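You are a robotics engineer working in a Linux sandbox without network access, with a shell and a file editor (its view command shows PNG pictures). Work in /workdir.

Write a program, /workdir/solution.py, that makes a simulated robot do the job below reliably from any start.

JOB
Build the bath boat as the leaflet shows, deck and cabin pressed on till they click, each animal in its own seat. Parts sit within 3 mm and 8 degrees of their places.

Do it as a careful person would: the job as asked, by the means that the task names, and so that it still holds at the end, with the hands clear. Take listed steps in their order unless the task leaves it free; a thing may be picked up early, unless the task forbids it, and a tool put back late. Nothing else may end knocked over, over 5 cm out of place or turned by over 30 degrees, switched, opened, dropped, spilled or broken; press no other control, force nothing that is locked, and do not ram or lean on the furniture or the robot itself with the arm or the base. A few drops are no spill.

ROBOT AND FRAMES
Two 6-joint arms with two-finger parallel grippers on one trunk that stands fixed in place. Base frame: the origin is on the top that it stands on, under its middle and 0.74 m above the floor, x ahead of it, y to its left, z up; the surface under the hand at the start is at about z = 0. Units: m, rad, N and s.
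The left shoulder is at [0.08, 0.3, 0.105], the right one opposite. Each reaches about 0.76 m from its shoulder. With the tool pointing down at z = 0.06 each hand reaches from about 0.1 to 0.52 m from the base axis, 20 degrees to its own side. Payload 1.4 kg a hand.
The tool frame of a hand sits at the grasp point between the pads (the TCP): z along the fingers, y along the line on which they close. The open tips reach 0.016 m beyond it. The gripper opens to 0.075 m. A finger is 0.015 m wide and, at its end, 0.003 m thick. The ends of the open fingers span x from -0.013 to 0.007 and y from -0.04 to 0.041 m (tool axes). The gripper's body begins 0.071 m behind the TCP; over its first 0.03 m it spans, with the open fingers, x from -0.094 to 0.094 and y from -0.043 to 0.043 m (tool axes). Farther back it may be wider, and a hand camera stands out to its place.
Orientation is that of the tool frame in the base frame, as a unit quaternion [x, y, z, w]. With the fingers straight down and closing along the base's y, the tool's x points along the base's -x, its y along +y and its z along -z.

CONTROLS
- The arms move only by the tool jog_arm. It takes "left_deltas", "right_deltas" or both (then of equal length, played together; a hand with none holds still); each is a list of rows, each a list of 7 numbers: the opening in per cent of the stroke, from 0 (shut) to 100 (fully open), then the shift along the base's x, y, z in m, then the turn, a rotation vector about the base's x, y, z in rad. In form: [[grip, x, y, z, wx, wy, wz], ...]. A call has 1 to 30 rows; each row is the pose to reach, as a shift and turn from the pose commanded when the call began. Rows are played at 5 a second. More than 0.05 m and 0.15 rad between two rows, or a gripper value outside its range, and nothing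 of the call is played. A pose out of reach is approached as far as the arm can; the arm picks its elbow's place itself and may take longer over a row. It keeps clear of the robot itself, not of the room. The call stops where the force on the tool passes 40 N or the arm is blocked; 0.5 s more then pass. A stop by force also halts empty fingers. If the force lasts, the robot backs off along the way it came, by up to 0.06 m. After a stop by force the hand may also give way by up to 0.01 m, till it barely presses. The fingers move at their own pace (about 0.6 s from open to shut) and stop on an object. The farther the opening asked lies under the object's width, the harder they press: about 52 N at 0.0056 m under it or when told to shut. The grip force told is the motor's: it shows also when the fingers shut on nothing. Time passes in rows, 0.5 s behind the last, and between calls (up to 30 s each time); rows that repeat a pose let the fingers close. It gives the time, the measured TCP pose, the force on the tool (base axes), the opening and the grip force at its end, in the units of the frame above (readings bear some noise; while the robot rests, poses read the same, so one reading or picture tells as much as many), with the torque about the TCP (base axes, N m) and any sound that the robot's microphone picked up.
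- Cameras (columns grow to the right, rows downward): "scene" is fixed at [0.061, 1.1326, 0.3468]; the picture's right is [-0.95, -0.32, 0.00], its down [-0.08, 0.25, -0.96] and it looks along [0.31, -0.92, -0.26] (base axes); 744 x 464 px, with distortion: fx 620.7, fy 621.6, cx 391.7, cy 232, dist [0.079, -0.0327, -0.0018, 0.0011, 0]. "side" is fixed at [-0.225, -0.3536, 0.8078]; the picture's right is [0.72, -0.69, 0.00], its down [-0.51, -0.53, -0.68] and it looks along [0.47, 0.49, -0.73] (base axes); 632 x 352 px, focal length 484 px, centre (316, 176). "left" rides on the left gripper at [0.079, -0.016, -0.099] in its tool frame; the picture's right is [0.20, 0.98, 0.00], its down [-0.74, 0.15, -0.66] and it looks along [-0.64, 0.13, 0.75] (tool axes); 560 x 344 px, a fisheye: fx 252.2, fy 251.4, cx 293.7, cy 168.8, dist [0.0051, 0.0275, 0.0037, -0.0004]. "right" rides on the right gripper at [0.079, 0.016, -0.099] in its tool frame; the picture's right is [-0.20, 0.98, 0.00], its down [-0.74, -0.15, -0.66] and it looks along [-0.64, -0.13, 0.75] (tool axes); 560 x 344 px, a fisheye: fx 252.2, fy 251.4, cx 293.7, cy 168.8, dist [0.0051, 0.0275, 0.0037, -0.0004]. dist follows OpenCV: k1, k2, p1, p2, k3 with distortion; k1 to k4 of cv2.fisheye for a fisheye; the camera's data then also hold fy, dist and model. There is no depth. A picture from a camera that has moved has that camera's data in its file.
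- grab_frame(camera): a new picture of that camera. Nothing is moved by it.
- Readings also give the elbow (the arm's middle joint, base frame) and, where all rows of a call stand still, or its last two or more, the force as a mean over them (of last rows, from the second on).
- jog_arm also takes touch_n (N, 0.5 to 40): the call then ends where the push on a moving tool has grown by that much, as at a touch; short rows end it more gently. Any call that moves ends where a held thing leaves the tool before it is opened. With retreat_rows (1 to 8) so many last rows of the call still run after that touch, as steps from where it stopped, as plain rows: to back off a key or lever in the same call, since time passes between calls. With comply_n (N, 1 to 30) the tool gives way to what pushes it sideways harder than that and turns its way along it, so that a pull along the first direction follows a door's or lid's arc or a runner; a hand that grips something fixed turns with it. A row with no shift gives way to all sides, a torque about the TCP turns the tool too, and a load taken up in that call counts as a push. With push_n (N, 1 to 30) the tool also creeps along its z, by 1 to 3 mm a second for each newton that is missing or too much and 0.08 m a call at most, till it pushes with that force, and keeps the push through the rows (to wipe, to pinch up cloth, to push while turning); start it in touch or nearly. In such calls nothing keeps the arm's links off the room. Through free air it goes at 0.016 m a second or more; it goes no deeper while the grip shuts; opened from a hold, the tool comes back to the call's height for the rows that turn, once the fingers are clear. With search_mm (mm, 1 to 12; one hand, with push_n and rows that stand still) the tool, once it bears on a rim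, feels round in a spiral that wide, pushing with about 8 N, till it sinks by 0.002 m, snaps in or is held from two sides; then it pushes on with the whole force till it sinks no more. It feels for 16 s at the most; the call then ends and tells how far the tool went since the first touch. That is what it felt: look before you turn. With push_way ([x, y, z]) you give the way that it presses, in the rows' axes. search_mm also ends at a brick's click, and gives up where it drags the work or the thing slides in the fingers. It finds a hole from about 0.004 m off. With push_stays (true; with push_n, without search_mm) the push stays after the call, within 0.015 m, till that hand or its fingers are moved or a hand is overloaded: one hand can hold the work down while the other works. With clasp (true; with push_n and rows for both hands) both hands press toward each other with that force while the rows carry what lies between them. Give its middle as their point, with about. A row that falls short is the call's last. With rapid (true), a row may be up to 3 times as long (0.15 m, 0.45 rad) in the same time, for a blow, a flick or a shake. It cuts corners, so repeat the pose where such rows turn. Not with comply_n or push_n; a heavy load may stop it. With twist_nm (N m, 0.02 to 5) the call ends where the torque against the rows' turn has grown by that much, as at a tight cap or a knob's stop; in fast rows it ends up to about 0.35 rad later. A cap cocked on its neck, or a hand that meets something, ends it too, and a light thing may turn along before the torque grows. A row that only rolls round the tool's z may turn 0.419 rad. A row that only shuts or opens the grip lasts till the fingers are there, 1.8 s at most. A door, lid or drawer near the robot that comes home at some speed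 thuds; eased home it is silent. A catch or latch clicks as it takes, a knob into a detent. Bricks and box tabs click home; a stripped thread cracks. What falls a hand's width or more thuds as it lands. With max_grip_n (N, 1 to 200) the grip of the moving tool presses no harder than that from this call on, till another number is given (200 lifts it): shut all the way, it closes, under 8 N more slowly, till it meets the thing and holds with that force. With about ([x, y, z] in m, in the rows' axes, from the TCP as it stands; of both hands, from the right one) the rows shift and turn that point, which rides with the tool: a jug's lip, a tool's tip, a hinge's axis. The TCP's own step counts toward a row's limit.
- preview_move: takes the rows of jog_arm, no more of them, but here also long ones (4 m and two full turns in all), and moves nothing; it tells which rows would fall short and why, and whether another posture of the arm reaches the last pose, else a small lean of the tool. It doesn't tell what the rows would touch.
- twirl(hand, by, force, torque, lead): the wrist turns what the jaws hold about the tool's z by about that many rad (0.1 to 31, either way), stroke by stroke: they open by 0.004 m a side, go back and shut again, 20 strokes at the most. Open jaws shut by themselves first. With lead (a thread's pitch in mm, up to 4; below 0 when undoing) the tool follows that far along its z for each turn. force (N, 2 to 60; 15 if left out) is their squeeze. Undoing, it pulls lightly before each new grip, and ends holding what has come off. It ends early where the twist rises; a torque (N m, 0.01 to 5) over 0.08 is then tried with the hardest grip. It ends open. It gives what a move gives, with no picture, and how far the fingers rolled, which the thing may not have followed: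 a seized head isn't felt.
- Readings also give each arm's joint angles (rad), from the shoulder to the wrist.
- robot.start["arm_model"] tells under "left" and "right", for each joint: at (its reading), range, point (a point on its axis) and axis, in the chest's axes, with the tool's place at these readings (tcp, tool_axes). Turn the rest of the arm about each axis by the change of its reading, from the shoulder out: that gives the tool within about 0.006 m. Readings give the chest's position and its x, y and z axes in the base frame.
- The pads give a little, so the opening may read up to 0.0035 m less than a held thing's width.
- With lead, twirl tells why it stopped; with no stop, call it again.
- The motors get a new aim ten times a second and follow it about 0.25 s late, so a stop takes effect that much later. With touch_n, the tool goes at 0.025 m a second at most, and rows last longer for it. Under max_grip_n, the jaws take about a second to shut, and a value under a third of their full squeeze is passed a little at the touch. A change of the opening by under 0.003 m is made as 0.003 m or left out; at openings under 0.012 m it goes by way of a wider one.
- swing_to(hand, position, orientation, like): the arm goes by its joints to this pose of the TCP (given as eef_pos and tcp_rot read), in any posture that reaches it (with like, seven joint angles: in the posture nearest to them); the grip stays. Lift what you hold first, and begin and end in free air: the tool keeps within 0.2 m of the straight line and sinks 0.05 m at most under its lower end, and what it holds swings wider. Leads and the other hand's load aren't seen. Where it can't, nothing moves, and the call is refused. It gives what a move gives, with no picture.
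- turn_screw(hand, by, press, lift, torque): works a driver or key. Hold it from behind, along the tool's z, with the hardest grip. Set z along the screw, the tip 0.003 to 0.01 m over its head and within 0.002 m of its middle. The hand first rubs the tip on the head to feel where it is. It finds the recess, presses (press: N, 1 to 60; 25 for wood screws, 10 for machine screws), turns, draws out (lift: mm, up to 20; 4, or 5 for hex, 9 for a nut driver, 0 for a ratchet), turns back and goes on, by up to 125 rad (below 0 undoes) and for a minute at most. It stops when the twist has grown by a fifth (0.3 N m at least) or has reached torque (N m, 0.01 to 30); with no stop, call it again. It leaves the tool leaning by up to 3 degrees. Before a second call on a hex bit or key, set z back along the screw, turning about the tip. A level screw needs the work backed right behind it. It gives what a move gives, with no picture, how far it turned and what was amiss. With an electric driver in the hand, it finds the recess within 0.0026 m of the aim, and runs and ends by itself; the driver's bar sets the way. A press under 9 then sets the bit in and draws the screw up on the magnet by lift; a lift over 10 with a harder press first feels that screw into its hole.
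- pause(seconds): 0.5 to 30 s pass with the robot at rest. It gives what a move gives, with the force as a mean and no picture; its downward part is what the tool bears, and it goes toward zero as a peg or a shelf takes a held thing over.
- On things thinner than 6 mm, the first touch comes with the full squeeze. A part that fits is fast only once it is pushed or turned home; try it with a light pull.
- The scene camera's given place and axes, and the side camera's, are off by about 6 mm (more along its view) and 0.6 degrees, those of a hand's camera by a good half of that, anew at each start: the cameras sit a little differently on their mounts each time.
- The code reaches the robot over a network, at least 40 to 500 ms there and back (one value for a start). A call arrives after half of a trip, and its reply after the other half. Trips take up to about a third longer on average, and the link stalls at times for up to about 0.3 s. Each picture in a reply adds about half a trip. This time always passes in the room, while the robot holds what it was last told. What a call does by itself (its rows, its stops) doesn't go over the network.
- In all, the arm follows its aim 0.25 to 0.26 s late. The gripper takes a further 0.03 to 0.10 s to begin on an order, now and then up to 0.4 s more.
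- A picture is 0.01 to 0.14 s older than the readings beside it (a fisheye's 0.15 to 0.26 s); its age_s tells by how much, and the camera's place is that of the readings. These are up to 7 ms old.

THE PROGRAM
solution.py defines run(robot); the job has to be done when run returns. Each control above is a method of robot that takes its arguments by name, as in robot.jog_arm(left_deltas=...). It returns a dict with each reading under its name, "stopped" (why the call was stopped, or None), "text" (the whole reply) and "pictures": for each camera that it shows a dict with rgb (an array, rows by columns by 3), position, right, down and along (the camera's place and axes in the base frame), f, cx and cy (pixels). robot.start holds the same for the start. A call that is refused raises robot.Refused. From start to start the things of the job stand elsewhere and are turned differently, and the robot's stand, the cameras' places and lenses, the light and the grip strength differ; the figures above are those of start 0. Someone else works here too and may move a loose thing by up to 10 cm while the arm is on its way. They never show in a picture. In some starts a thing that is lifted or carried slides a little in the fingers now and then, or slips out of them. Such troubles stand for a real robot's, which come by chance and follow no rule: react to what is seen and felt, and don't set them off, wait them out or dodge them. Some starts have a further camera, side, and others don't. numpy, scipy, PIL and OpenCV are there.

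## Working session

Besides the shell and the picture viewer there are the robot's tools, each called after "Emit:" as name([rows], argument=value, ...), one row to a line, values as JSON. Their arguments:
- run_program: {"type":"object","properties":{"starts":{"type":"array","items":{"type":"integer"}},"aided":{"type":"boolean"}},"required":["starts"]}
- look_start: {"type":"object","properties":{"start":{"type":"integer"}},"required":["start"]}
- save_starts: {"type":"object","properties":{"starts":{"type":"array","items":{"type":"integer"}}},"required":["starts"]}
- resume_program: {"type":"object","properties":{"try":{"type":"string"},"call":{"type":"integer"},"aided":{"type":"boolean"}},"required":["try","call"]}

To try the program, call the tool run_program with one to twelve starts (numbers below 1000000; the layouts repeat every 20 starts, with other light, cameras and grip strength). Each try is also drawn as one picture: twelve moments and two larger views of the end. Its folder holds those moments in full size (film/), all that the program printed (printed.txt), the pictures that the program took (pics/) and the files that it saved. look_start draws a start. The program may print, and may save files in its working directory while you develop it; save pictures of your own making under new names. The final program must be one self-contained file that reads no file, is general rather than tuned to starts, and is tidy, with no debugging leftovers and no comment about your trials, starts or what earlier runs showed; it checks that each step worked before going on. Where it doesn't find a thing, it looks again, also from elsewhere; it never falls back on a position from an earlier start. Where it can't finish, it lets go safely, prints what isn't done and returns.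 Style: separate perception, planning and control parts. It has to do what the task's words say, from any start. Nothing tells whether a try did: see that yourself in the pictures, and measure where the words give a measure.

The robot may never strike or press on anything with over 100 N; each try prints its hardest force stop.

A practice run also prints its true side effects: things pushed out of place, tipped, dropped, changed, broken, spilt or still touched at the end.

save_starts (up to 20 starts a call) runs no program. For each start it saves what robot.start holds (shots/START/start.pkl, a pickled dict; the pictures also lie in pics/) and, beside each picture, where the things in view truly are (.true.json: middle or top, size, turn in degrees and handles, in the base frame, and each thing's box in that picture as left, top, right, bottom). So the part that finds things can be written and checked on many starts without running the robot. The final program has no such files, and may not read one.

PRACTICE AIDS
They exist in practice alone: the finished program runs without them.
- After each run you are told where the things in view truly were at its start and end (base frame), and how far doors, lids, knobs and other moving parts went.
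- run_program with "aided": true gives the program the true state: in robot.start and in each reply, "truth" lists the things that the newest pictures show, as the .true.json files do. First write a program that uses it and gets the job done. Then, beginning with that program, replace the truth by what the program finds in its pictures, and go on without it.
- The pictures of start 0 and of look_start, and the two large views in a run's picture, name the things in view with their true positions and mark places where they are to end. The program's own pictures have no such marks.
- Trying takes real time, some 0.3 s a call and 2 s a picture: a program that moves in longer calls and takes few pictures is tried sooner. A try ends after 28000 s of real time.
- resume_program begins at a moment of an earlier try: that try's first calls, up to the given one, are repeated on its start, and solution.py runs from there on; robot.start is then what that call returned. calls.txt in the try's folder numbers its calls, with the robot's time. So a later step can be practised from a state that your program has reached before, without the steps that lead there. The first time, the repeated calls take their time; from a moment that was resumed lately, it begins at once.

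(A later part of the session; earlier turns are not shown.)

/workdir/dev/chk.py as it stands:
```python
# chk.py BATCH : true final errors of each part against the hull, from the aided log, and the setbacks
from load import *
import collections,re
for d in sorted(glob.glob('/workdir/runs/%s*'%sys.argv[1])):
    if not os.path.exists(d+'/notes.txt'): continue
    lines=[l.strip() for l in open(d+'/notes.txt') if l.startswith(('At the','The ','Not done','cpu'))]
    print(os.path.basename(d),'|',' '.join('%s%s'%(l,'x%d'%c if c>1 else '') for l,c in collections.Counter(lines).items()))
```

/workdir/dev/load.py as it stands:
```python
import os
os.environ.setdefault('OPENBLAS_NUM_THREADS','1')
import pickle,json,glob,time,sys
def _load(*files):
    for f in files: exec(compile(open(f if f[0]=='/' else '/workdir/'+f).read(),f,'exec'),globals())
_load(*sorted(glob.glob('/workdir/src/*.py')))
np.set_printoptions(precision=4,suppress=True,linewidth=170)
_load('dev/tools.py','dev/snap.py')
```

Emit:
run_program(starts=[178,179,177,163,169,160,161,162,165,170], aided=true)

```text
start 178: the program ran to its end; ended at 1114 s after 534 calls; force stops 0; side effects: none; picture: runs/030_start178/film.png
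truly, at the start (base frame, m): boat hull middle [0.318, 0.15, 0.02], turned -91.0 degrees; ballast weight middle [0.301, -0.037, 0.008], turned 45.0 degrees; paddle wheel middle [0.146, 0.153, 0.022], turned -24.0 degrees; wheel hood middle [0.256, -0.267, 0.008], turned -89.0 degrees; cabin roof middle [0.323, 0.626, 0.012], turned 154.0 degrees; boat funnel middle [0.43, 0.096, 0.017], turned 149.0 degrees; boat funnel middle [0.189, 0.046, 0.017], turned -128.0 degrees; flag mast middle [0.423, -0.018, 0.034], turned -107.0 degrees; toy lifebuoy middle [0.146, 0.581, 0.005], turned 36.0 degrees; toy lion middle [0.474, 0.201, 0.026], turned -146.0 degrees; toy giraffe middle [0.153, -0.134, 0.035], turned 144.0 degrees; toy fox middle [0.106, -0.035, 0.027], turned -49.0 degrees; boat deck middle [0.349, 0.44, 0.013], turned -24.0 degrees; boat cabin middle [0.42, -0.19, 0.017], turned -48.0 degrees; boat leaflet middle [0.61, 0.125, 0.133], turned -91.0 degrees
truly, at the end (base frame, m): boat hull middle [0.303, 0.179, 0.02], turned -74.0 degrees; ballast weight middle [0.306, 0.169, 0.012], turned 106.0 degrees; paddle wheel middle [0.273, 0.282, 0.03], turned -74.0 degrees; wheel hood middle [0.273, 0.282, 0.053], turned 106.0 degrees; cabin roof middle [0.292, 0.217, 0.085], turned 106.0 degrees; boat funnel middle [0.298, 0.196, 0.102], turned 145.0 degrees; boat funnel middle [0.286, 0.238, 0.102], turned -78.0 degrees; flag mast middle [0.289, 0.224, 0.119], turned -74.0 degrees; toy lifebuoy middle [0.334, 0.077, 0.05], turned -74.0 degrees; toy lion middle [0.321, 0.118, 0.071], turned -69.0 degrees; toy giraffe middle [0.33, 0.162, 0.08], turned -74.0 degrees; toy fox middle [0.29, 0.149, 0.072], turned -74.0 degrees; boat deck middle [0.303, 0.18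, 0.048], turned -74.0 degrees; boat cabin middle [0.292, 0.216, 0.062], turned 106.0 degrees
The boat is built.
cpu 169.37957683 calls 534

start 179: the program ran to its end; ended at 1412 s after 754 calls; force stops 0; side effects: none; picture: runs/030_start179/film.png
truly, at the start (base frame, m): boat hull middle [0.371, 0.185, 0.02], turned -90.0 degrees; ballast weight middle [0.429, -0.202, 0.008], turned 45.0 degrees; paddle wheel middle [0.211, 0.255, 0.022], turned 73.0 degrees; wheel hood middle [0.212, -0.205, 0.008], turned 144.0 degrees; cabin roof middle [0.309, 0.428, 0.012], turned -30.0 degrees; boat funnel middle [0.228, 0.192, 0.017], turned 52.0 degrees; boat funnel middle [0.522, -0.107, 0.017], turned -35.0 degrees; flag mast middle [0.481, -0.05, 0.034], turned -58.0 degrees; toy lifebuoy middle [0.242, 0.517, 0.005], turned 71.0 degrees; toy lion middle [0.579, -0.139, 0.026], turned -97.0 degrees; toy giraffe middle [0.51, 0.006, 0.035], turned -17.0 degrees; toy fox middle [0.355, 0.011, 0.027], turned -49.0 degrees; boat deck middle [0.486, 0.381, 0.013], turned -90.0 degrees; boat cabin middle [0.222, 0.076, 0.017], turned 105.0 degrees; boat leaflet middle [0.651, 0.188, 0.133], turned -89.0 degrees
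truly, at the end (base frame, m): boat hull middle [0.41, 0.226, 0.02], turned -53.0 degrees; ballast weight middle [0.417, 0.218, 0.012], turned 126.0 degrees; paddle wheel middle [0.346, 0.312, 0.03], turned -53.0 degrees; wheel hood middle [0.346, 0.311, 0.053], turned -53.0 degrees; cabin roof middle [0.387, 0.256, 0.085], turned -53.0 degrees; boat funnel middle [0.401, 0.239, 0.102], turned 77.0 degrees; boat funnel middle [0.375, 0.274, 0.102], turned -9.0 degrees; flag mast middle [0.383, 0.263, 0.119], turned -53.0 degrees; toy lifebuoy middle [0.474, 0.14, 0.05], turned -8.0 degrees; toy lion middle [0.449, 0.175, 0.071], turned -53.0 degrees; toy giraffe middle [0.442, 0.22, 0.08], turned -54.0 degrees; toy fox middle [0.408, 0.194, 0.072], turned -50.0 degrees; boat deck middle [0.41, 0.227, 0.048], turned -53.0 degrees; boat cabin middle [0.387, 0.257, 0.062], turned 127.0 degrees
The boat is built.
cpu 196.849857746 calls 754

start 177: the program ran to its end; ended at 1621 s after 700 calls; force stops 2, the hardest at 44 N; side effects: none; picture: runs/030_start177/film.png
truly, at the start (base frame, m): boat hull middle [0.429, 0.123, 0.02], turned -135.0 degrees; ballast weight middle [0.105, -0.195, 0.008], turned -145.0 degrees; paddle wheel middle [0.456, -0.011, 0.022], turned 92.0 degrees; wheel hood middle [0.271, 0.131, 0.008], turned 168.0 degrees; cabin roof middle [0.567, 0.309, 0.012], turned 52.0 degrees; boat funnel middle [0.211, -0.145, 0.017], turned 64.0 degrees; boat funnel middle [0.263, -0.166, 0.017], turned 89.0 degrees; flag mast middle [0.417, 0.231, 0.034], turned -63.0 degrees; toy lifebuoy middle [0.378, 0.31, 0.005], turned -131.0 degrees; toy lion middle [0.066, -0.074, 0.026], turned 134.0 degrees; toy giraffe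 middle [0.161, -0.084, 0.035], turned 44.0 degrees; toy fox middle [0.408, -0.095, 0.027], turned -78.0 degrees; boat deck middle [0.658, 0.17, 0.013], turned -133.0 degrees; boat cabin middle [0.343, -0.138, 0.017], turned 62.0 degrees; boat leaflet middle [0.612, -0.106, 0.133], turned -135.0 degrees
truly, at the end (base frame, m): boat hull middle [0.218, 0.022, 0.02], turned -32.0 degrees; ballast weight middle [0.227, 0.015, 0.013], turned 148.0 degrees; paddle wheel middle [0.127, 0.078, 0.03], turned 148.0 degrees; wheel hood middle [0.127, 0.079, 0.053], turned 149.0 degrees; cabin roof middle [0.185, 0.042, 0.085], turned -32.0 degrees; boat funnel middle [0.167, 0.054, 0.102], turned 80.0 degrees; boat funnel middle [0.204, 0.031, 0.102], turned 117.0 degrees; flag mast middle [0.178, 0.047, 0.119], turned -32.0 degrees; toy lifebuoy middle [0.309, -0.035, 0.05], turned -122.0 degrees; toy lion middle [0.273, -0.012, 0.071], turned -33.0 degrees; toy giraffe middle [0.25, 0.027, 0.08], turned -33.0 degrees; toy fox middle [0.228, -0.009, 0.072], turned -34.0 degrees; boat deck middle [0.218, 0.022, 0.048], turned -32.0 degrees; boat cabin middle [0.186, 0.042, 0.062], turned -32.0 degrees
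The boat is built.
cpu 326.552081125 calls 700

start 163: the program ran to its end; ended at 1005 s after 472 calls; force stops 0; side effects: none; picture: runs/030_start163/film.png
truly, at the start (base frame, m): boat hull middle [0.394, 0.159, 0.02], turned -135.0 degrees; ballast weight middle [0.337, -0.009, 0.008], turned 22.0 degrees; paddle wheel middle [0.412, 0.343, 0.022], turned 143.0 degrees; wheel hood middle [0.216, -0.045, 0.008], turned 22.0 degrees; cabin roof middle [0.303, 0.27, 0.012], turned 108.0 degrees; boat funnel middle [0.464, 0.008, 0.017], turned -88.0 degrees; boat funnel middle [0.421, 0.031, 0.017], turned 15.0 degrees; toy lifebuoy middle [0.589, 0.392, 0.005], turned -26.0 degrees; toy lion middle [0.029, -0.161, 0.026], turned -112.0 degrees; toy giraffe middle [0.288, -0.158, 0.035], turned -113.0 degrees; toy fox middle [0.23, 0.232, 0.027], turned -176.0 degrees; boat deck middle [0.613, 0.209, 0.013], turned -135.0 degrees; boat cabin middle [0.125, 0.1, 0.017], turned 1.0 degrees; boat leaflet middle [0.601, -0.033, 0.133], turned -135.0 degrees
truly, at the end (base frame, m): boat hull middle [0.394, 0.158, 0.02], turned -135.0 degrees; ballast weight middle [0.387, 0.15, 0.012], turned 45.0 degrees; paddle wheel middle [0.471, 0.234, 0.03], turned -135.0 degrees; wheel hood middle [0.469, 0.234, 0.053], turned 45.0 degrees; cabin roof middle [0.422, 0.186, 0.085], turned -135.0 degrees; boat funnel middle [0.406, 0.17, 0.102], turned -79.0 degrees; boat funnel middle [0.437, 0.201, 0.102], turned 37.0 degrees; flag mast middle [0.428, 0.192, 0.119], turned -135.0 degrees; toy lifebuoy middle [0.32, 0.083, 0.05], turned -75.0 degrees; toy lion middle [0.35, 0.114, 0.071], turned -135.0 degrees; toy giraffe middle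 [0.392, 0.127, 0.08], turned -134.0 degrees; toy fox middle [0.362, 0.156, 0.072], turned -135.0 degrees; boat deck middle [0.394, 0.159, 0.048], turned -135.0 degrees; boat cabin middle [0.421, 0.186, 0.062], turned 45.0 degrees
The boat is built.
cpu 179.872147218 calls 472

start 169: the program ran to its end; ended at 1433 s after 664 calls; force stops 0; side effects: none; picture: runs/030_start169/film.png
truly, at the start (base frame, m): boat hull middle [0.49, -0.066, 0.02], turned -180.0 degrees; ballast weight middle [0.143, -0.241, 0.008], turned -133.0 degrees; paddle wheel middle [0.695, -0.039, 0.022], turned 100.0 degrees; wheel hood middle [0.26, -0.183, 0.008], turned -90.0 degrees; cabin roof middle [0.729, 0.129, 0.012], turned -20.0 degrees; boat funnel middle [0.424, -0.194, 0.017], turned 170.0 degrees; boat funnel middle [0.346, -0.207, 0.017], turned 43.0 degrees; flag mast middle [0.43, 0.085, 0.034], turned 118.0 degrees; toy lifebuoy middle [0.525, 0.023, 0.005], turned 24.0 degrees; toy lion middle [0.375, 0.132, 0.026], turned 147.0 degrees; toy giraffe middle [0.006, -0.136, 0.035], turned 111.0 degrees; toy fox middle [0.217, 0.1, 0.027], turned 58.0 degrees; boat deck middle [0.682, -0.19, 0.013], turned 179.0 degrees; boat cabin middle [0.263, -0.018, 0.017], turned -158.0 degrees; boat leaflet middle [0.453, -0.363, 0.133], turned -179.0 degrees
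truly, at the end (base frame, m): boat hull middle [0.295, 0.174, 0.02], turned 89.0 degrees; ballast weight middle [0.294, 0.185, 0.012], turned 89.0 degrees; paddle wheel middle [0.294, 0.067, 0.03], turned -91.0 degrees; wheel hood middle [0.294, 0.066, 0.053], turned -91.0 degrees; cabin roof middle [0.294, 0.135, 0.085], turned -91.0 degrees; boat funnel middle [0.294, 0.158, 0.102], turned -155.0 degrees; boat funnel middle [0.294, 0.113, 0.102], turned 117.0 degrees; flag mast middle [0.293, 0.127, 0.119], turned 85.0 degrees; toy lifebuoy middle [0.295, 0.28, 0.05], turned 60.0 degrees; toy lion middle [0.295, 0.237, 0.071], turned 89.0 degrees; toy giraffe middle [0.273, 0.198, 0.08], turned 89.0 degrees; toy fox middle [0.317, 0.198, 0.072], turned 86.0 degrees; boat deck middle [0.295, 0.173, 0.048], turned 90.0 degrees; boat cabin middle [0.294, 0.135, 0.062], turned -91.0 degrees; boat leaflet middle [0.453, -0.363, 0.133], turned -179.0 degrees
The boat is built.
cpu 263.157897336 calls 664

start 160: the program did not end by itself; ended at 44 s after 9 calls; force stops 0; side effects: none; picture: runs/030_start160/film.png
truly, at the start (base frame, m): boat hull middle [0.333, 0.373, 0.02], turned 91.0 degrees; ballast weight middle [0.497, 0.14, 0.008], turned 137.0 degrees; paddle wheel middle [0.303, 0.645, 0.022], turned -134.0 degrees; wheel hood middle [0.299, -0.211, 0.008], turned 70.0 degrees; cabin roof middle [0.13, 0.501, 0.012], turned -113.0 degrees; boat funnel middle [0.415, 0.322, 0.017], turned -146.0 degrees; boat funnel middle [0.244, 0.216, 0.017], turned 137.0 degrees; flag mast middle [0.14, 0.248, 0.034], turned 21.0 degrees; toy lifebuoy middle [0.445, 0.228, 0.005], turned 14.0 degrees; toy lion middle [0.367, 0.022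, 0.026], turned 24.0 degrees; toy giraffe middle [0.371, 0.17, 0.035], turned -10.0 degrees; toy fox middle [0.434, -0.014, 0.027], turned 153.0 degrees; boat deck middle [0.476, 0.501, 0.013], turned -92.0 degrees; boat cabin middle [0.462, -0.08, 0.017], turned 89.0 degrees; boat leaflet middle [0.66, 0.348, 0.133], turned -90.0 degrees
truly, at the end (base frame, m): boat hull middle [0.333, 0.373, 0.02], turned 91.0 degrees; ballast weight middle [0.497, 0.14, 0.008], turned 137.0 degrees; paddle wheel middle [0.303, 0.645, 0.022], turned -134.0 degrees; wheel hood middle [0.299, -0.211, 0.008], turned 70.0 degrees; cabin roof middle [0.13, 0.501, 0.012], turned -113.0 degrees; boat funnel middle [0.415, 0.322, 0.017], turned -146.0 degrees; boat funnel middle [0.244, 0.216, 0.017], turned 137.0 degrees; flag mast middle [0.14, 0.248, 0.034], turned 21.0 degrees; toy lifebuoy middle [0.445, 0.228, 0.005], turned 14.0 degrees; toy lion middle [0.367, 0.022, 0.026], turned 24.0 degrees; toy giraffe middle [0.371, 0.17, 0.035], turned -10.0 degrees; toy fox middle [0.434, -0.014, 0.027], turned 153.0 degrees; boat deck middle [0.476, 0.501, 0.013], turned -92.0 degrees; boat cabin middle [0.462, -0.08, 0.017], turned 89.0 degrees; boat leaflet middle [0.66, 0.348, 0.133], turned -90.0 degrees

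start 161: the program ran to its end; ended at 1290 s after 554 calls; force stops 0; side effects: none; picture: runs/030_start161/film.png
truly, at the start (base frame, m): boat hull middle [0.331, -0.112, 0.02], turned -45.0 degrees; ballast weight middle [0.529, -0.089, 0.008], turned -106.0 degrees; paddle wheel middle [0.109, -0.049, 0.022], turned -33.0 degrees; wheel hood middle [0.506, -0.292, 0.008], turned 61.0 degrees; cabin roof middle [0.124, -0.171, 0.012], turned 108.0 degrees; boat funnel middle [0.701, -0.123, 0.017], turned -94.0 degrees; boat funnel middle [0.536, -0.205, 0.017], turned 84.0 degrees; flag mast middle [0.243, -0.144, 0.034], turned -120.0 degrees; toy lifebuoy middle [0.194, -0.229, 0.005], turned 129.0 degrees; toy lion middle [0.613, -0.288, 0.026], turned -46.0 degrees; toy giraffe middle [0.428, -0.094, 0.035], turned 112.0 degrees; toy fox middle [0.299, -0.282, 0.027], turned -2.0 degrees; boat deck middle [0.278, 0.119, 0.013], turned -44.0 degrees; boat cabin middle [0.484, -0.434, 0.017], turned -104.0 degrees; boat leaflet middle [0.558, 0.094, 0.133], turned -46.0 degrees
truly, at the end (base frame, m): boat hull middle [0.353, -0.129, 0.02], turned 136.0 degrees; ballast weight middle [0.345, -0.122, 0.012], turned -43.0 degrees; paddle wheel middle [0.431, -0.203, 0.03], turned -44.0 degrees; wheel hood middle [0.431, -0.203, 0.053], turned 136.0 degrees; cabin roof middle [0.381, -0.156, 0.085], turned 137.0 degrees; boat funnel middle [0.365, -0.141, 0.102], turned -97.0 degrees; boat funnel middle [0.397, -0.171, 0.102], turned 88.0 degrees; flag mast middle [0.387, -0.162, 0.119], turned 137.0 degrees; toy lifebuoy middle [0.276, -0.057, 0.05], turned -164.0 degrees; toy lion middle [0.307, -0.086, 0.071], turned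 137.0 degrees; toy giraffe middle [0.321, -0.129, 0.08], turned 137.0 degrees; toy fox middle [0.35, -0.097, 0.072], turned 136.0 degrees; boat deck middle [0.353, -0.13, 0.048], turned 137.0 degrees; boat cabin middle [0.381, -0.156, 0.062], turned -43.0 degrees
The boat is built.
cpu 190.92990965 calls 554

start 162: the program ran to its end; ended at 1067 s after 533 calls; force stops 0; side effects: none; picture: runs/030_start162/film.png
truly, at the start (base frame, m): boat hull middle [0.404, 0.106, 0.02], turned -137.0 degrees; ballast weight middle [0.405, -0.226, 0.008], turned 57.0 degrees; paddle wheel middle [0.553, 0.272, 0.022], turned -70.0 degrees; wheel hood middle [0.167, -0.088, 0.008], turned -40.0 degrees; cabin roof middle [0.336, 0.412, 0.012], turned 22.0 degrees; boat funnel middle [0.263, 0.24, 0.017], turned -4.0 degrees; boat funnel middle [0.33, -0.263, 0.017], turned -159.0 degrees; flag mast middle [0.344, 0.196, 0.034], turned -164.0 degrees; toy lifebuoy middle [0.383, 0.34, 0.005], turned 139.0 degrees; toy lion middle [0.166, 0.098, 0.026], turned -119.0 degrees; toy giraffe middle [0.207, -0.004, 0.035], turned 135.0 degrees; toy fox middle [0.186, 0.155, 0.027], turned 176.0 degrees; boat deck middle [0.627, 0.15, 0.013], turned -134.0 degrees; boat cabin middle [0.438, -0.062, 0.017], turned 83.0 degrees; boat leaflet middle [0.658, -0.079, 0.133], turned -133.0 degrees
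truly, at the end (base frame, m): boat hull middle [0.318, -0.051, 0.02], turned 75.0 degrees; ballast weight middle [0.321, -0.04, 0.012], turned 75.0 degrees; paddle wheel middle [0.29, -0.155, 0.03], turned -105.0 degrees; wheel hood middle [0.291, -0.155, 0.053], turned -105.0 degrees; cabin roof middle [0.309, -0.088, 0.085], turned -105.0 degrees; boat funnel middle [0.315, -0.066, 0.102], turned -51.0 degrees; boat funnel middle [0.303, -0.109, 0.102], turned -123.0 degrees; flag mast middle [0.307, -0.096, 0.119], turned 76.0 degrees; toy lifebuoy middle [0.346, 0.052, 0.05], turned 150.0 degrees; toy lion middle [0.335, 0.01, 0.071], turned 75.0 degrees; toy giraffe middle [0.304, -0.023, 0.08], turned 75.0 degrees; toy fox middle [0.346, -0.033, 0.072], turned 72.0 degrees; boat deck middle [0.318, -0.052, 0.048], turned 75.0 degrees; boat cabin middle [0.308, -0.088, 0.062], turned 75.0 degrees
The boat is built.
cpu 169.25886904 calls 533

start 165: the program ran to its end; ended at 1238 s after 585 calls; force stops 0; side effects: none; picture: runs/030_start165/film.png
truly, at the start (base frame, m): boat hull middle [0.259, 0.146, 0.02], turned -43.0 degrees; ballast weight middle [0.303, -0.117, 0.008], turned -96.0 degrees; paddle wheel middle [0.267, 0.489, 0.022], turned -116.0 degrees; wheel hood middle [0.173, -0.188, 0.008], turned -44.0 degrees; cabin roof middle [0.505, 0.173, 0.012], turned 121.0 degrees; boat funnel middle [0.389, 0.238, 0.017], turned 62.0 degrees; boat funnel middle [0.226, 0.036, 0.017], turned -17.0 degrees; flag mast middle [0.034, -0.143, 0.034], turned 25.0 degrees; toy lifebuoy middle [0.348, 0.204, 0.005], turned 97.0 degrees; toy lion middle [0.41, 0.187, 0.026], turned 104.0 degrees; toy giraffe middle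 [0.47, 0.078, 0.035], turned 178.0 degrees; toy fox middle [0.086, -0.024, 0.027], turned 84.0 degrees; boat deck middle [0.589, 0.36, 0.013], turned -16.0 degrees; boat cabin middle [0.174, -0.05, 0.017], turned 11.0 degrees; boat leaflet middle [0.616, -0.026, 0.133], turned -132.0 degrees
truly, at the end (base frame, m): boat hull middle [0.316, 0.072, 0.02], turned -61.0 degrees; ballast weight middle [0.321, 0.063, 0.012], turned -61.0 degrees; paddle wheel middle [0.263, 0.165, 0.03], turned 119.0 degrees; wheel hood middle [0.263, 0.164, 0.053], turned 119.0 degrees; cabin roof middle [0.297, 0.105, 0.085], turned 119.0 degrees; boat funnel middle [0.286, 0.124, 0.102], turned 42.0 degrees; boat funnel middle [0.308, 0.087, 0.102], turned -17.0 degrees; flag mast middle [0.293, 0.112, 0.119], turned -60.0 degrees; toy lifebuoy middle [0.368, -0.021, 0.05], turned 60.0 degrees; toy lion middle [0.347, 0.016, 0.071], turned -60.0 degrees; toy giraffe middle [0.347, 0.062, 0.08], turned -61.0 degrees; toy fox middle [0.31, 0.04, 0.072], turned -61.0 degrees; boat deck middle [0.316, 0.072, 0.048], turned -61.0 degrees; boat cabin middle [0.297, 0.105, 0.062], turned -61.0 degrees
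The boat is built.
cpu 206.689797244 calls 585

start 170: the program ran to its end; ended at 742 s after 261 calls; force stops 0; side effects: none; picture: runs/030_start170/film.png
truly, at the start (base frame, m): boat hull middle [0.293, -0.279, 0.02], turned -3.0 degrees; ballast weight middle [0.31, -0.722, 0.008], turned -179.0 degrees; paddle wheel middle [0.359, -0.16, 0.022], turned 138.0 degrees; wheel hood middle [0.499, -0.576, 0.008], turned 101.0 degrees; cabin roof middle [0.245, 0.178, 0.012], turned -173.0 degrees; boat funnel middle [0.224, -0.509, 0.017], turned 41.0 degrees; boat funnel middle [0.352, -0.578, 0.017], turned -11.0 degrees; flag mast middle [0.474, -0.646, 0.034], turned -174.0 degrees; toy lifebuoy middle [0.389, -0.375, 0.005], turned 121.0 degrees; toy lion middle [0.239, -0.64, 0.026], turned -33.0 degrees; toy giraffe middle [0.375, -0.688, 0.035], turned 125.0 degrees; toy fox middle [0.234, -0.461, 0.027], turned -38.0 degrees; boat deck middle [0.369, 0.042, 0.013], turned -9.0 degrees; boat cabin middle [0.395, -0.515, 0.017], turned -100.0 degrees
truly, at the end (base frame, m): boat hull middle [0.196, -0.053, 0.02], turned -60.0 degrees; ballast weight middle [0.31, -0.722, 0.008], turned -179.0 degrees; paddle wheel middle [0.359, -0.16, 0.022], turned 138.0 degrees; wheel hood middle [0.499, -0.576, 0.008], turned 101.0 degrees; cabin roof middle [0.17, 0.245, 0.012], turned -165.0 degrees; boat funnel middle [0.224, -0.509, 0.017], turned 41.0 degrees; boat funnel middle [0.352, -0.578, 0.017], turned -11.0 degrees; flag mast middle [0.474, -0.646, 0.034], turned -174.0 degrees; toy lifebuoy middle [0.389, -0.375, 0.005], turned 121.0 degrees; toy lion middle [0.239, -0.64, 0.026], turned -33.0 degrees; toy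 giraffe middle [0.375, -0.688, 0.035], turned 125.0 degrees; toy fox middle [0.234, -0.461, 0.027], turned -38.0 degrees; boat deck middle [0.37, 0.098, 0.013], turned -45.0 degrees; boat cabin middle [0.395, -0.515, 0.017], turned -100.0 degrees
Not done: ballast, wheel, deck, hood, cabin, roof, aft funnel, fore funnel, mast, lifebuoy, lion, giraffe, fox
cpu 220.684981995 calls 261
```

```bash
cd /workdir/dev; python3 chk.py 029 | cut -c1-300; python3 chk.py 030 | cut -c1-400
```

```text
029_start164 | At the mast: the mast doesn't sit right. At the mast: a pose is out of reach.x2 At the fox: the fox doesn't sit right. The boat is built. cpu 203.548721276 calls 680
029_start168 | At the lion: the right arm fell short. The boat is built. cpu 163.442608524 calls 465
030_start160 | 
030_start161 | At the ballast: the ballast isn't seen where it was. At the giraffe: the giraffe isn't seen where it was. The boat is built. cpu 190.92990965 calls 554
030_start162 | The boat is built. cpu 169.25886904 calls 533
030_start163 | At the deck: a pose is out of reach. At the lion: the right arm fell short. At the lion: the fingers missed the lion.x2 The boat is built. cpu 179.872147218 calls 472
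030_start165 | At the fox: the fox doesn't sit right. The boat is built. cpu 206.689797244 calls 585
030_start169 | At the ballast: the left arm finds no way. At the wheel: the wheel isn't seen where it was. At the lion: the lion isn't seen where it was. At the giraffe: the right arm fell short. At the giraffe: the right arm finds no way.x2 The boat is built. cpu 263.157897336 calls 664
030_start170 | At the ballast: the fingers missed the ballast. At the ballast: no grasp is in reach.x3 At the ballast: the ballast isn't seen where it was. Not done: ballast, wheel, deck, hood, cabin, roof, aft funnel, fore funnel, mast, lifebuoy, lion, giraffe, fox cpu 220.684981995 calls 261
030_start177 | At the hull: the hull isn't seen where it was. At the ballast: the right arm was stopped. At the ballast: the left arm fell short.x2 At the ballast: the left arm was stopped. At the ballast: the ballast doesn't sit right. The boat is built. cpu 326.552081125 calls 700
030_start178 | The boat is built. cpu 169.37957683 calls 534
030_start179 | At the ballast: the ballast isn't seen where it was. At the ballast: the ballast doesn't go in.x2 The boat is built. cpu 196.849857746 calls 754
```

```bash
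cd /workdir/runs; ls 030_start160; cat 030_start160/notes.txt | cut -c1-200; cat 030_start160/calls.txt | cut -c1-120; cat 030_start160/printed.txt; dmesg 2>/dev/null | tail -3; echo; grep -v overrun 030_start170/notes.txt | sed 's/fits:.*\(DENIED.*\|NEW.*\|LOST.*\)/\1/; s/fits:.*//' | grep -v -E "^    #[0-9]+ . t[0-9]+ [0-9.]+s $" | cut -c1-130 | head -70
```

```text
calls.txt
film
film.png
notes.txt
pics
printed.txt
snap
solution.py
    #0 s t0 5.4s fits:lea3
    #0 r t0 2.9s fits:cab6 NEW cabin
    #0 l t0 3.1s fits:hul4,dec5,gir5,fun5,lif7,fox4,lio6 NEW lion,fox,giraffe,lifebuoy,deck,aft funnel,hull
    turn fox 10 [-0.179 -0.163 -0.121 -0.09  -0.039 -0.036 -0.058 -0.058 -0.072 -0.086  0.    -0.006]
    recovered lion [-3.7 -3.4 -0.4 | 0.1 -0.0 -25.4]
    #3 r t21 3.8s fits:hul4,cab4,gir4,fox4,lio3,dec5,lif4,fun6,lea5,hoo6,bal5 NEW ballast,hood
    #6 r t34 2.5s fits:hul4,dec5,gir4,lif4,fun6,lea3,mas5,fun5 NEW fore funnel,mast
    #9 l t44 1.7s fits:hul3,whe4,roo5 NEW roof,wheel
1 19.3 s jog_arm
2 21.1 s jog_arm
3 21.3 s grab_frame
4 30.3 s jog_arm
5 33.7 s jog_arm
6 33.9 s grab_frame
7 41.6 s jog_arm
8 43.8 s jog_arm
9 44.0 s grab_frame

    #0 r t0 2.8s NEW aft funnel,lion,fore funnel,fox
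    mount 0.33 0.53 [0.2 -1.4 -2.1 | -0.0 -0.4 0.1]
    #3 l t18 2.0s NEW deck
    #6 r t27 2.1s NEW lifebuoy,wheel,hull,cabin
    #9 l t38 2.4s NEW ballast
    #11 r t45 3.0s NEW giraffe,hood
    #14 l t56 2.2s NEW roof
    #19 r t77 1.9s NEW mast
    berth 31.3 473 [13.1 13.6 13.9]
    == hull hull r w50 tilt0 r0.24 c0.4 via(0.20,-0.05)
    pick error [0.3 2.2 17.6 | 0.2 0.1 0.3]
    pick error [1.1 0.5 1.4 | 0.1 0.0 0.1]
    width 0.0503 0.05
    in hand [0.5 -0.9 1.0 | 0.2 -0.1 -0.2]
    turn roof 5 [-0.062 -0.363 -0.434 -0.366 -0.359  0.   ]
    put [2.2 0.9 0.6 | 0.4 -0.5 -0.2] 4.18
    == ballast ballast r w17 tilt30 r0.47 c6.1 via(0.35,-0.27)
    pick error [1.4 1.2 18.0 | 0.2 0.3 1.3]
    pick error [1.0 0.8 1.0 | 0.2 0.3 0.1]
    width 0.0 0.017
At the ballast: the fingers missed the ballast.
    mishap 
    == ballast roof l w54 tilt0 r0.22 c2.9 via(0.17,0.25)
    recovered roof [-0.2 4.9 0.1 | 0.1 -0.0 -4.0]
    pick error [3.2 0.5 32.1 | 0.2 0.5 0.3]
    pick error [0.3 1.0 0.1 | 0.2 0.1 0.1]
    width 0.0529 0.0536
    #64 l t183 3.9s LOST ballast
    in hand [0.6 0.1 -0.7 | -0.5 -0.1 -0.1]
          rivals [(46, np.float64(0.85)), (40, np.float64(0.73)), (46, np.float64(0.76))] [2, 206, -5, 27, 192, 339, -63]
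    put [1.8 -0.0 0.1 | 0.2 -0.1 0.2] 5.28
    recovered mast [0.2 0.1 -0.2 | -0.0 0.0 37.4]
          rivals [(16, np.float64(0.99)), (45, np.float64(0.69)), (27, np.float64(0.75)), (26, np.float64(0.76)), (44, np.float64(
          rivals [(2, np.float64(0.99)), (7, np.float64(0.98)), (6, np.float64(1.0)), (1, np.float64(0.97)), (3, np.float64(0.96))
          rivals [(0, np.float64(1.0)), (0, np.float64(0.86)), (8, np.float64(0.99)), (0, np.float64(1.0)), (32, np.float64(0.8)),
          rivals [(0, np.float64(0.97)), (0, np.float64(0.95)), (0, np.float64(0.99)), (0, np.float64(0.7)), (26, np.float64(0.47)
          rivals [(0, np.float64(0.76)), (0, np.float64(0.74)), (0, np.float64(0.76))] [100, 216, 111, 111, 224, 236, -199]
          rivals [(0, np.float64(1.0)), (0, np.float64(0.96)), (0, np.float64(1.0)), (0, np.float64(1.0)), (0, np.float64(0.98)), 
          rivals [(0, np.float64(0.99)), (0, np.float64(0.96)), (0, np.float64(1.0)), (0, np.float64(0.99)), (0, np.float64(0.95))
          rivals [(0, np.float64(0.99)), (0, np.float64(0.98)), (0, np.float64(0.95)), (0, np.float64(0.64))] [822, 1185, 558, 514
          rivals [(51, np.float64(0.98)), (49, np.float64(0.98)), (51, np.float64(0.98)), (50, np.float64(0.98)), (20, np.float64(
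    #104 r t288 1.5s DENIED leaflet
          rivals [(0, np.float64(0.99)), (0, np.float64(0.77)), (0, np.float64(0.76))] [55, 108, 24, 2, 123, 130, -224]
          rivals [(45, np.float64(0.88))] [-161, -111, -141, -150, -25, 25, -206]
          rivals [(0, np.float64(0.77))] [-48, -38, -33, -41, 9, 70, -189]
          rivals [(0, np.float64(0.89)), (0, np.float64(0.76)), (0, np.float64(0.78))] [649, 844, 650, 649, 952, 1305, -23]
          rivals [(0, np.float64(0.91)), (0, np.float64(0.84)), (0, np.float64(0.78))] [588, 933, 598, 590, 979, 1223, -16]
          rivals [(0, np.float64(1.0)), (0, np.float64(0.94)), (0, np.float64(1.0)), (0, np.float64(1.0)), (0, np.float64(0.74)), 
          rivals [(0, np.float64(0.97)), (0, np.float64(0.73)), (0, np.float64(0.51))] [150, 252, 166, 167, 289, 342, -319]
          rivals [] [-353, -356, -354, -353, -360, -21, -325]
          rivals [(0, np.float64(0.66)), (0, np.float64(0.68))] [-39, 90, -44, -48, 139, 196, -316]
          rivals [(0, np.float64(0.85)), (0, np.float64(0.76))] [-104, 74, -108, -105, 133, 171, -321]
          rivals [(36, np.float64(0.98)), (38, np.float64(0.85)), (30, np.float64(1.0)), (30, np.float64(1.0)), (41, np.float64(0.
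    #127 r t356 1.4s DENIED leaflet
          rivals [(0, np.float64(0.97)), (0, np.float64(0.82)), (0, np.float64(0.99)), (0, np.float64(0.98)), (0, np.float64(0.8))
          rivals [(0, np.float64(1.0)), (0, np.float64(0.94)), (0, np.float64(1.0)), (0, np.float64(1.0)), (0, np.float64(0.84)), 
          rivals [(0, np.float64(1.0)), (0, np.float64(0.92)), (0, np.float64(1.0)), (0, np.float64(1.0)), (0, np.float64(0.75)), 
          rivals [(0, np.float64(0.99)), (0, np.float64(0.97)), (0, np.float64(0.98)), (0, np.float64(0.98)), (0, np.float64(0.87)
          rivals [(0, np.float64(0.99)), (0, np.float64(0.84)), (0, np.float64(1.0)), (0, np.float64(0.99)), (0, np.float64(0.88))
          rivals [(0, np.float64(0.97)), (0, np.float64(0.84)), (0, np.float64(0.98)), (0, np.float64(0.98)), (0, np.float64(0.74)
          rivals [(0, np.float64(0.99)), (0, np.float64(0.87)), (0, np.float64(0.99)), (0, np.float64(0.99)), (0, np.float64(0.92)
          rivals [(36, np.float64(0.94)), (45, np.float64(0.97)), (47, np.float64(0.99)), (46, np.float64(0.99)), (44, np.float64(
          rivals [(36, np.float64(0.92)), (32, np.float64(0.81)), (29, np.float64(0.63))] [91, 129, 95, 95, 167, 194, -55]
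          rivals [(34, np.float64(0.99)), (37, np.float64(0.98)), (33, np.float64(0.99)), (33, np.float64(0.99)), (40, np.float64(
          rivals [(52, np.float64(0.99)), (58, np.float64(0.95)), (47, np.float64(0.95)), (47, np.float64(0.99)), (59, np.float64(
          rivals [(29, np.float64(1.0)), (38, np.float64(0.97)), (27, np.float64(0.99)), (28, np.float64(1.0)), (44, np.float64(0.
          rivals [(78, np.float64(0.88)), (92, np.float64(0.84)), (67, np.float64(0.88)), (52, np.float64(0.95)), (65, np.float64(
    #150 r t425 3.8s DENIED leaflet
          rivals [(89, np.float64(0.99)), (61, np.float64(0.98)), (62, np.float64(0.97)), (86, np.float64(0.95)), (84, np.float64(
          rivals [(48, np.float64(0.98)), (72, np.float64(0.94)), (52, np.float64(0.98)), (46, np.float64(0.96)), (42, np.float64(
```

```bash
cd /workdir; ls; wc -l src/*; grep -v -e overrun -e rivals runs/030_start170/notes.txt | head -120
```

```text
dev
pics
runs
shots
solution.py
src
src_023
src_026
start0
    24 src/00_header.py
   121 src/10_maths.py
   267 src/20_mesh.py
   115 src/22_shapes.py
   110 src/24_robot.py
    45 src/26_job.py
    29 src/28_palette.py
   200 src/30_view.py
   160 src/32_belief.py
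   197 src/34_fit.py
   236 src/35_detect.py
   477 src/36_world.py
   180 src/40_room.py
   112 src/42_grasps.py
   311 src/44_hops.py
    90 src/46_scout.py
   171 src/50_driver.py
   281 src/52_skills.py
   196 src/60_job.py
  3322 total
    #0 s t0 5.4s fits:
    #0 r t0 2.8s fits:lea6,lio7,fox5,fun6,fun6 NEW aft funnel,lion,fore funnel,fox
    mount 0.33 0.53 [0.2 -1.4 -2.1 | -0.0 -0.4 0.1]
    #0 l t0 1.8s fits:
    #3 l t18 2.0s fits:dec5 DENIED leaflet NEW deck
    #6 r t27 2.1s fits:lea4,hul4,whe5,cab4,lif6 NEW lifebuoy,wheel,hull,cabin
    #9 l t38 2.4s fits:hul5,whe5,bal4 NEW ballast
    #11 r t45 3.0s fits:cab5,lio6,fun6,lea4,hoo6,gir4 NEW giraffe,hood
    #14 l t56 2.2s fits:dec5,roo6 DENIED ballast NEW roof
    #16 r t69 1.8s fits:hul4,lif4
    #19 r t77 1.9s fits:cab5,hoo7,gir4,lif6,lea3,mas6 NEW mast
    berth 31.3 473 [13.1 13.6 13.9]
    == hull hull r w50 tilt0 r0.24 c0.4 via(0.20,-0.05)
    #24 r t104 1.1s fits:hul3,whe4,lif7,lea5
    #26 r t108 0.7s fits:hul3,whe4,lif7,lea5
    pick error [0.3 2.2 17.6 | 0.2 0.1 0.3]
    #28 r t112 0.7s fits:hul3,lif7,lea5
    pick error [1.1 0.5 1.4 | 0.1 0.0 0.1]
    width 0.0503 0.05
    #31 r t116 0.3s fits:hul3,lif7,whe4,lea4
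    in hand [0.5 -0.9 1.0 | 0.2 -0.1 -0.2]
    turn roof 5 [-0.062 -0.363 -0.434 -0.366 -0.359  0.   ]
    #33 r t121 0.6s fits:hul3,whe5,roo5,bal3,lif4,lea7
    put [2.2 0.9 0.6 | 0.4 -0.5 -0.2] 4.18
    #40 r t133 0.6s fits:hul4,whe5,dec4,roo5,bal3,lif4,lea8
    == ballast ballast r w17 tilt30 r0.47 c6.1 via(0.35,-0.27)
    #43 r t141 0.5s fits:dec5,roo4,bal3
    #45 r t144 0.1s fits:dec5,roo4,bal4
    pick error [1.4 1.2 18.0 | 0.2 0.3 1.3]
    #47 r t148 0.4s fits:dec5,roo3,bal3
    pick error [1.0 0.8 1.0 | 0.2 0.3 0.1]
    width 0.0 0.017
At the ballast: the fingers missed the ballast.
    mishap 
    == ballast roof l w54 tilt0 r0.22 c2.9 via(0.17,0.25)
    recovered roof [-0.2 4.9 0.1 | 0.1 -0.0 -4.0]
    #57 l t170 1.1s fits:dec5,roo6,bal3,lea3
    #59 l t174 0.6s fits:dec5,roo6,bal3,whe5,lea5
    pick error [3.2 0.5 32.1 | 0.2 0.5 0.3]
    #61 l t178 0.9s fits:roo6,dec5,bal3,lea5
    pick error [0.3 1.0 0.1 | 0.2 0.1 0.1]
    width 0.0529 0.0536
    #64 l t183 3.9s fits:roo6,dec5,lea5 DENIED ballast LOST ballast
    in hand [0.6 0.1 -0.7 | -0.5 -0.1 -0.1]
    #66 l t189 0.9s fits:roo5,dec5
    put [1.8 -0.0 0.1 | 0.2 -0.1 0.2] 5.28
    #73 l t204 0.4s fits:roo6,dec5
    #76 l t210 0.5s fits:hul4,dec5,whe5,fox6,fun8,lea4
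    #78 l t216 0.2s fits:
    #80 l t220 0.1s fits:
    recovered mast [0.2 0.1 -0.2 | -0.0 0.0 37.4]
    #84 r t228 0.8s fits:hoo6,cab3,gir5,mas7,fun5,lea7
    #86 r t231 0.3s fits:cab5,hoo6,lif6,gir4,fun6,mas6,lea6
    #89 r t240 2.7s fits:fox6,fun6
    #92 r t251 3.4s fits:roo5
    #95 l t262 0.2s fits:roo4,dec4
    #97 l t266 0.1s fits:
    #99 l t270 4.1s fits:
    #101 l t279 0.1s fits:
    #104 r t288 1.5s fits:dec4,whe5 DENIED leaflet
    #107 r t295 3.2s fits:hul3,whe4,lea3
    #109 r t303 0.8s fits:lio6,gir5
    #112 l t313 0.1s fits:
    #114 r t316 0.1s fits:
    #116 r t320 0.1s fits:
    #119 l t329 3.1s fits:
    #122 l t340 4.0s fits:hul4,cab6,fox6,lio5,gir3,lif4,fun6,hoo6,mas4,fun4
    #125 r t352 0.4s fits:hoo6,cab4,gir5,mas6,lea3
    #127 r t356 1.4s fits: DENIED leaflet
    #130 l t364 0.2s fits:hoo6
    #132 l t368 1.4s fits:dec5
    #134 r t373 0.6s fits:hoo6,cab4,lif7,fox5,lio6,fun6,fun6,lea6
    #136 l t376 2.7s fits:
    #138 r t383 0.5s fits:hoo6,cab4,gir5,fun6,mas7,lea4
    #142 r t395 3.7s fits:
    #145 r t409 1.5s fits:roo6
    #148 r t419 3.3s fits:hoo6,mas7,lea5
    #150 r t425 3.8s fits:dec4,hoo6,mas6 DENIED leaflet
    #152 r t432 6.3s fits:whe5,cab5,hoo7,lif5,gir4,fun7,mas4
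    #155 r t446 5.3s fits:hul3,dec5,whe5,lea7,bal5 NEW ballast
    == ballast deck l w39 tilt0 r0.39 c2.0 via(0.37,0.10)
    #161 l t473 0.5s fits:dec5,whe5,lea5
    #163 l t476 0.2s fits:dec5,whe5,lea6
    pick error [1.2 1.6 21.0 | 0.2 0.4 0.0]
    #165 l t480 0.2s fits:dec5,whe5,lea8
    pick error [0.0 1.1 0.3 | 0.0 0.1 0.0]
    width 0.0391 0.0394
    #168 l t484 0.3s fits:dec5,whe5,lea7
    in hand [-0.0 0.1 0.1 | -0.2 -0.2 -0.3]
    #170 l t486 0.3s fits:dec5,hul3,whe5,cab6,fox6
    put [-0.0 1.6 0.5 | 0.2 -0.1 0.2] 3.78
    #177 l t498 0.4s fits:dec5,hul4,whe5,cab6,fox6,mas3,lif5
    berth 12.6 873 [9.1 9.3 9.9]
    == ballast None None
    #179 l t509 0.4s fits:dec5,hul4,bal4,lif4,lea3
At the ballast: no grasp is in reach.
    mishap 
    berth 12.7 861 [9.  9.2 9.9]
    == ballast None None
    #183 l t521 0.3s fits:whe5,bal3,cab5,hoo6,fox5,gir4,lif4,lio6,fun6,mas3,lea7
At the ballast: no grasp is in reach.
    mishap 
    #188 l t530 2.4s fits:dec5,hul3,roo5
    #190 l t537 1.9s fits:hoo6,cab6,mas6,lea5
    #192 l t541 4.2s fits:hoo6,cab7,mas4,bal3 DENIED leaflet NEW ballast
    == ballast ballast l w17 tilt38 r0.59 c8.4 via(0.35,-0.02)
    #195 l t550 0.3s fits:dec5,bal5,lea5
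    #197 l t554 0.2s fits:dec3,bal2,lea3
    pick error [1.2 0.4 17.7 | 0.3 1.5 0.1]
    #199 l t558 0.3s fits:lea3 DENIED ballast
    pick error [3.5 6.8 9.0 | 1.1 0.1 0.2]
    #201 l t562 2.5s fits:lea3 DENIED ballast LOST ballast
At the ballast: the ballast isn't seen where it was.
    mishap 
    #209 l t577 1.5s fits:hul4,whe4,lif5,lea4
    #211 l t581 1.1s fits:dec5,hul5,cab6,hoo6,lif3,lea4
    #214 l t590 0.1s fits:dec5
    #216 r t595 0.5s fits:cab5,fox5,hoo5,lif7,lio6,fun6,lea6
    #218 r t599 5.6s fits:whe5,fox5,fun6,lea6
    #220 r t608 1.3s fits:hoo6,cab6,lif6,mas6,lea5
```

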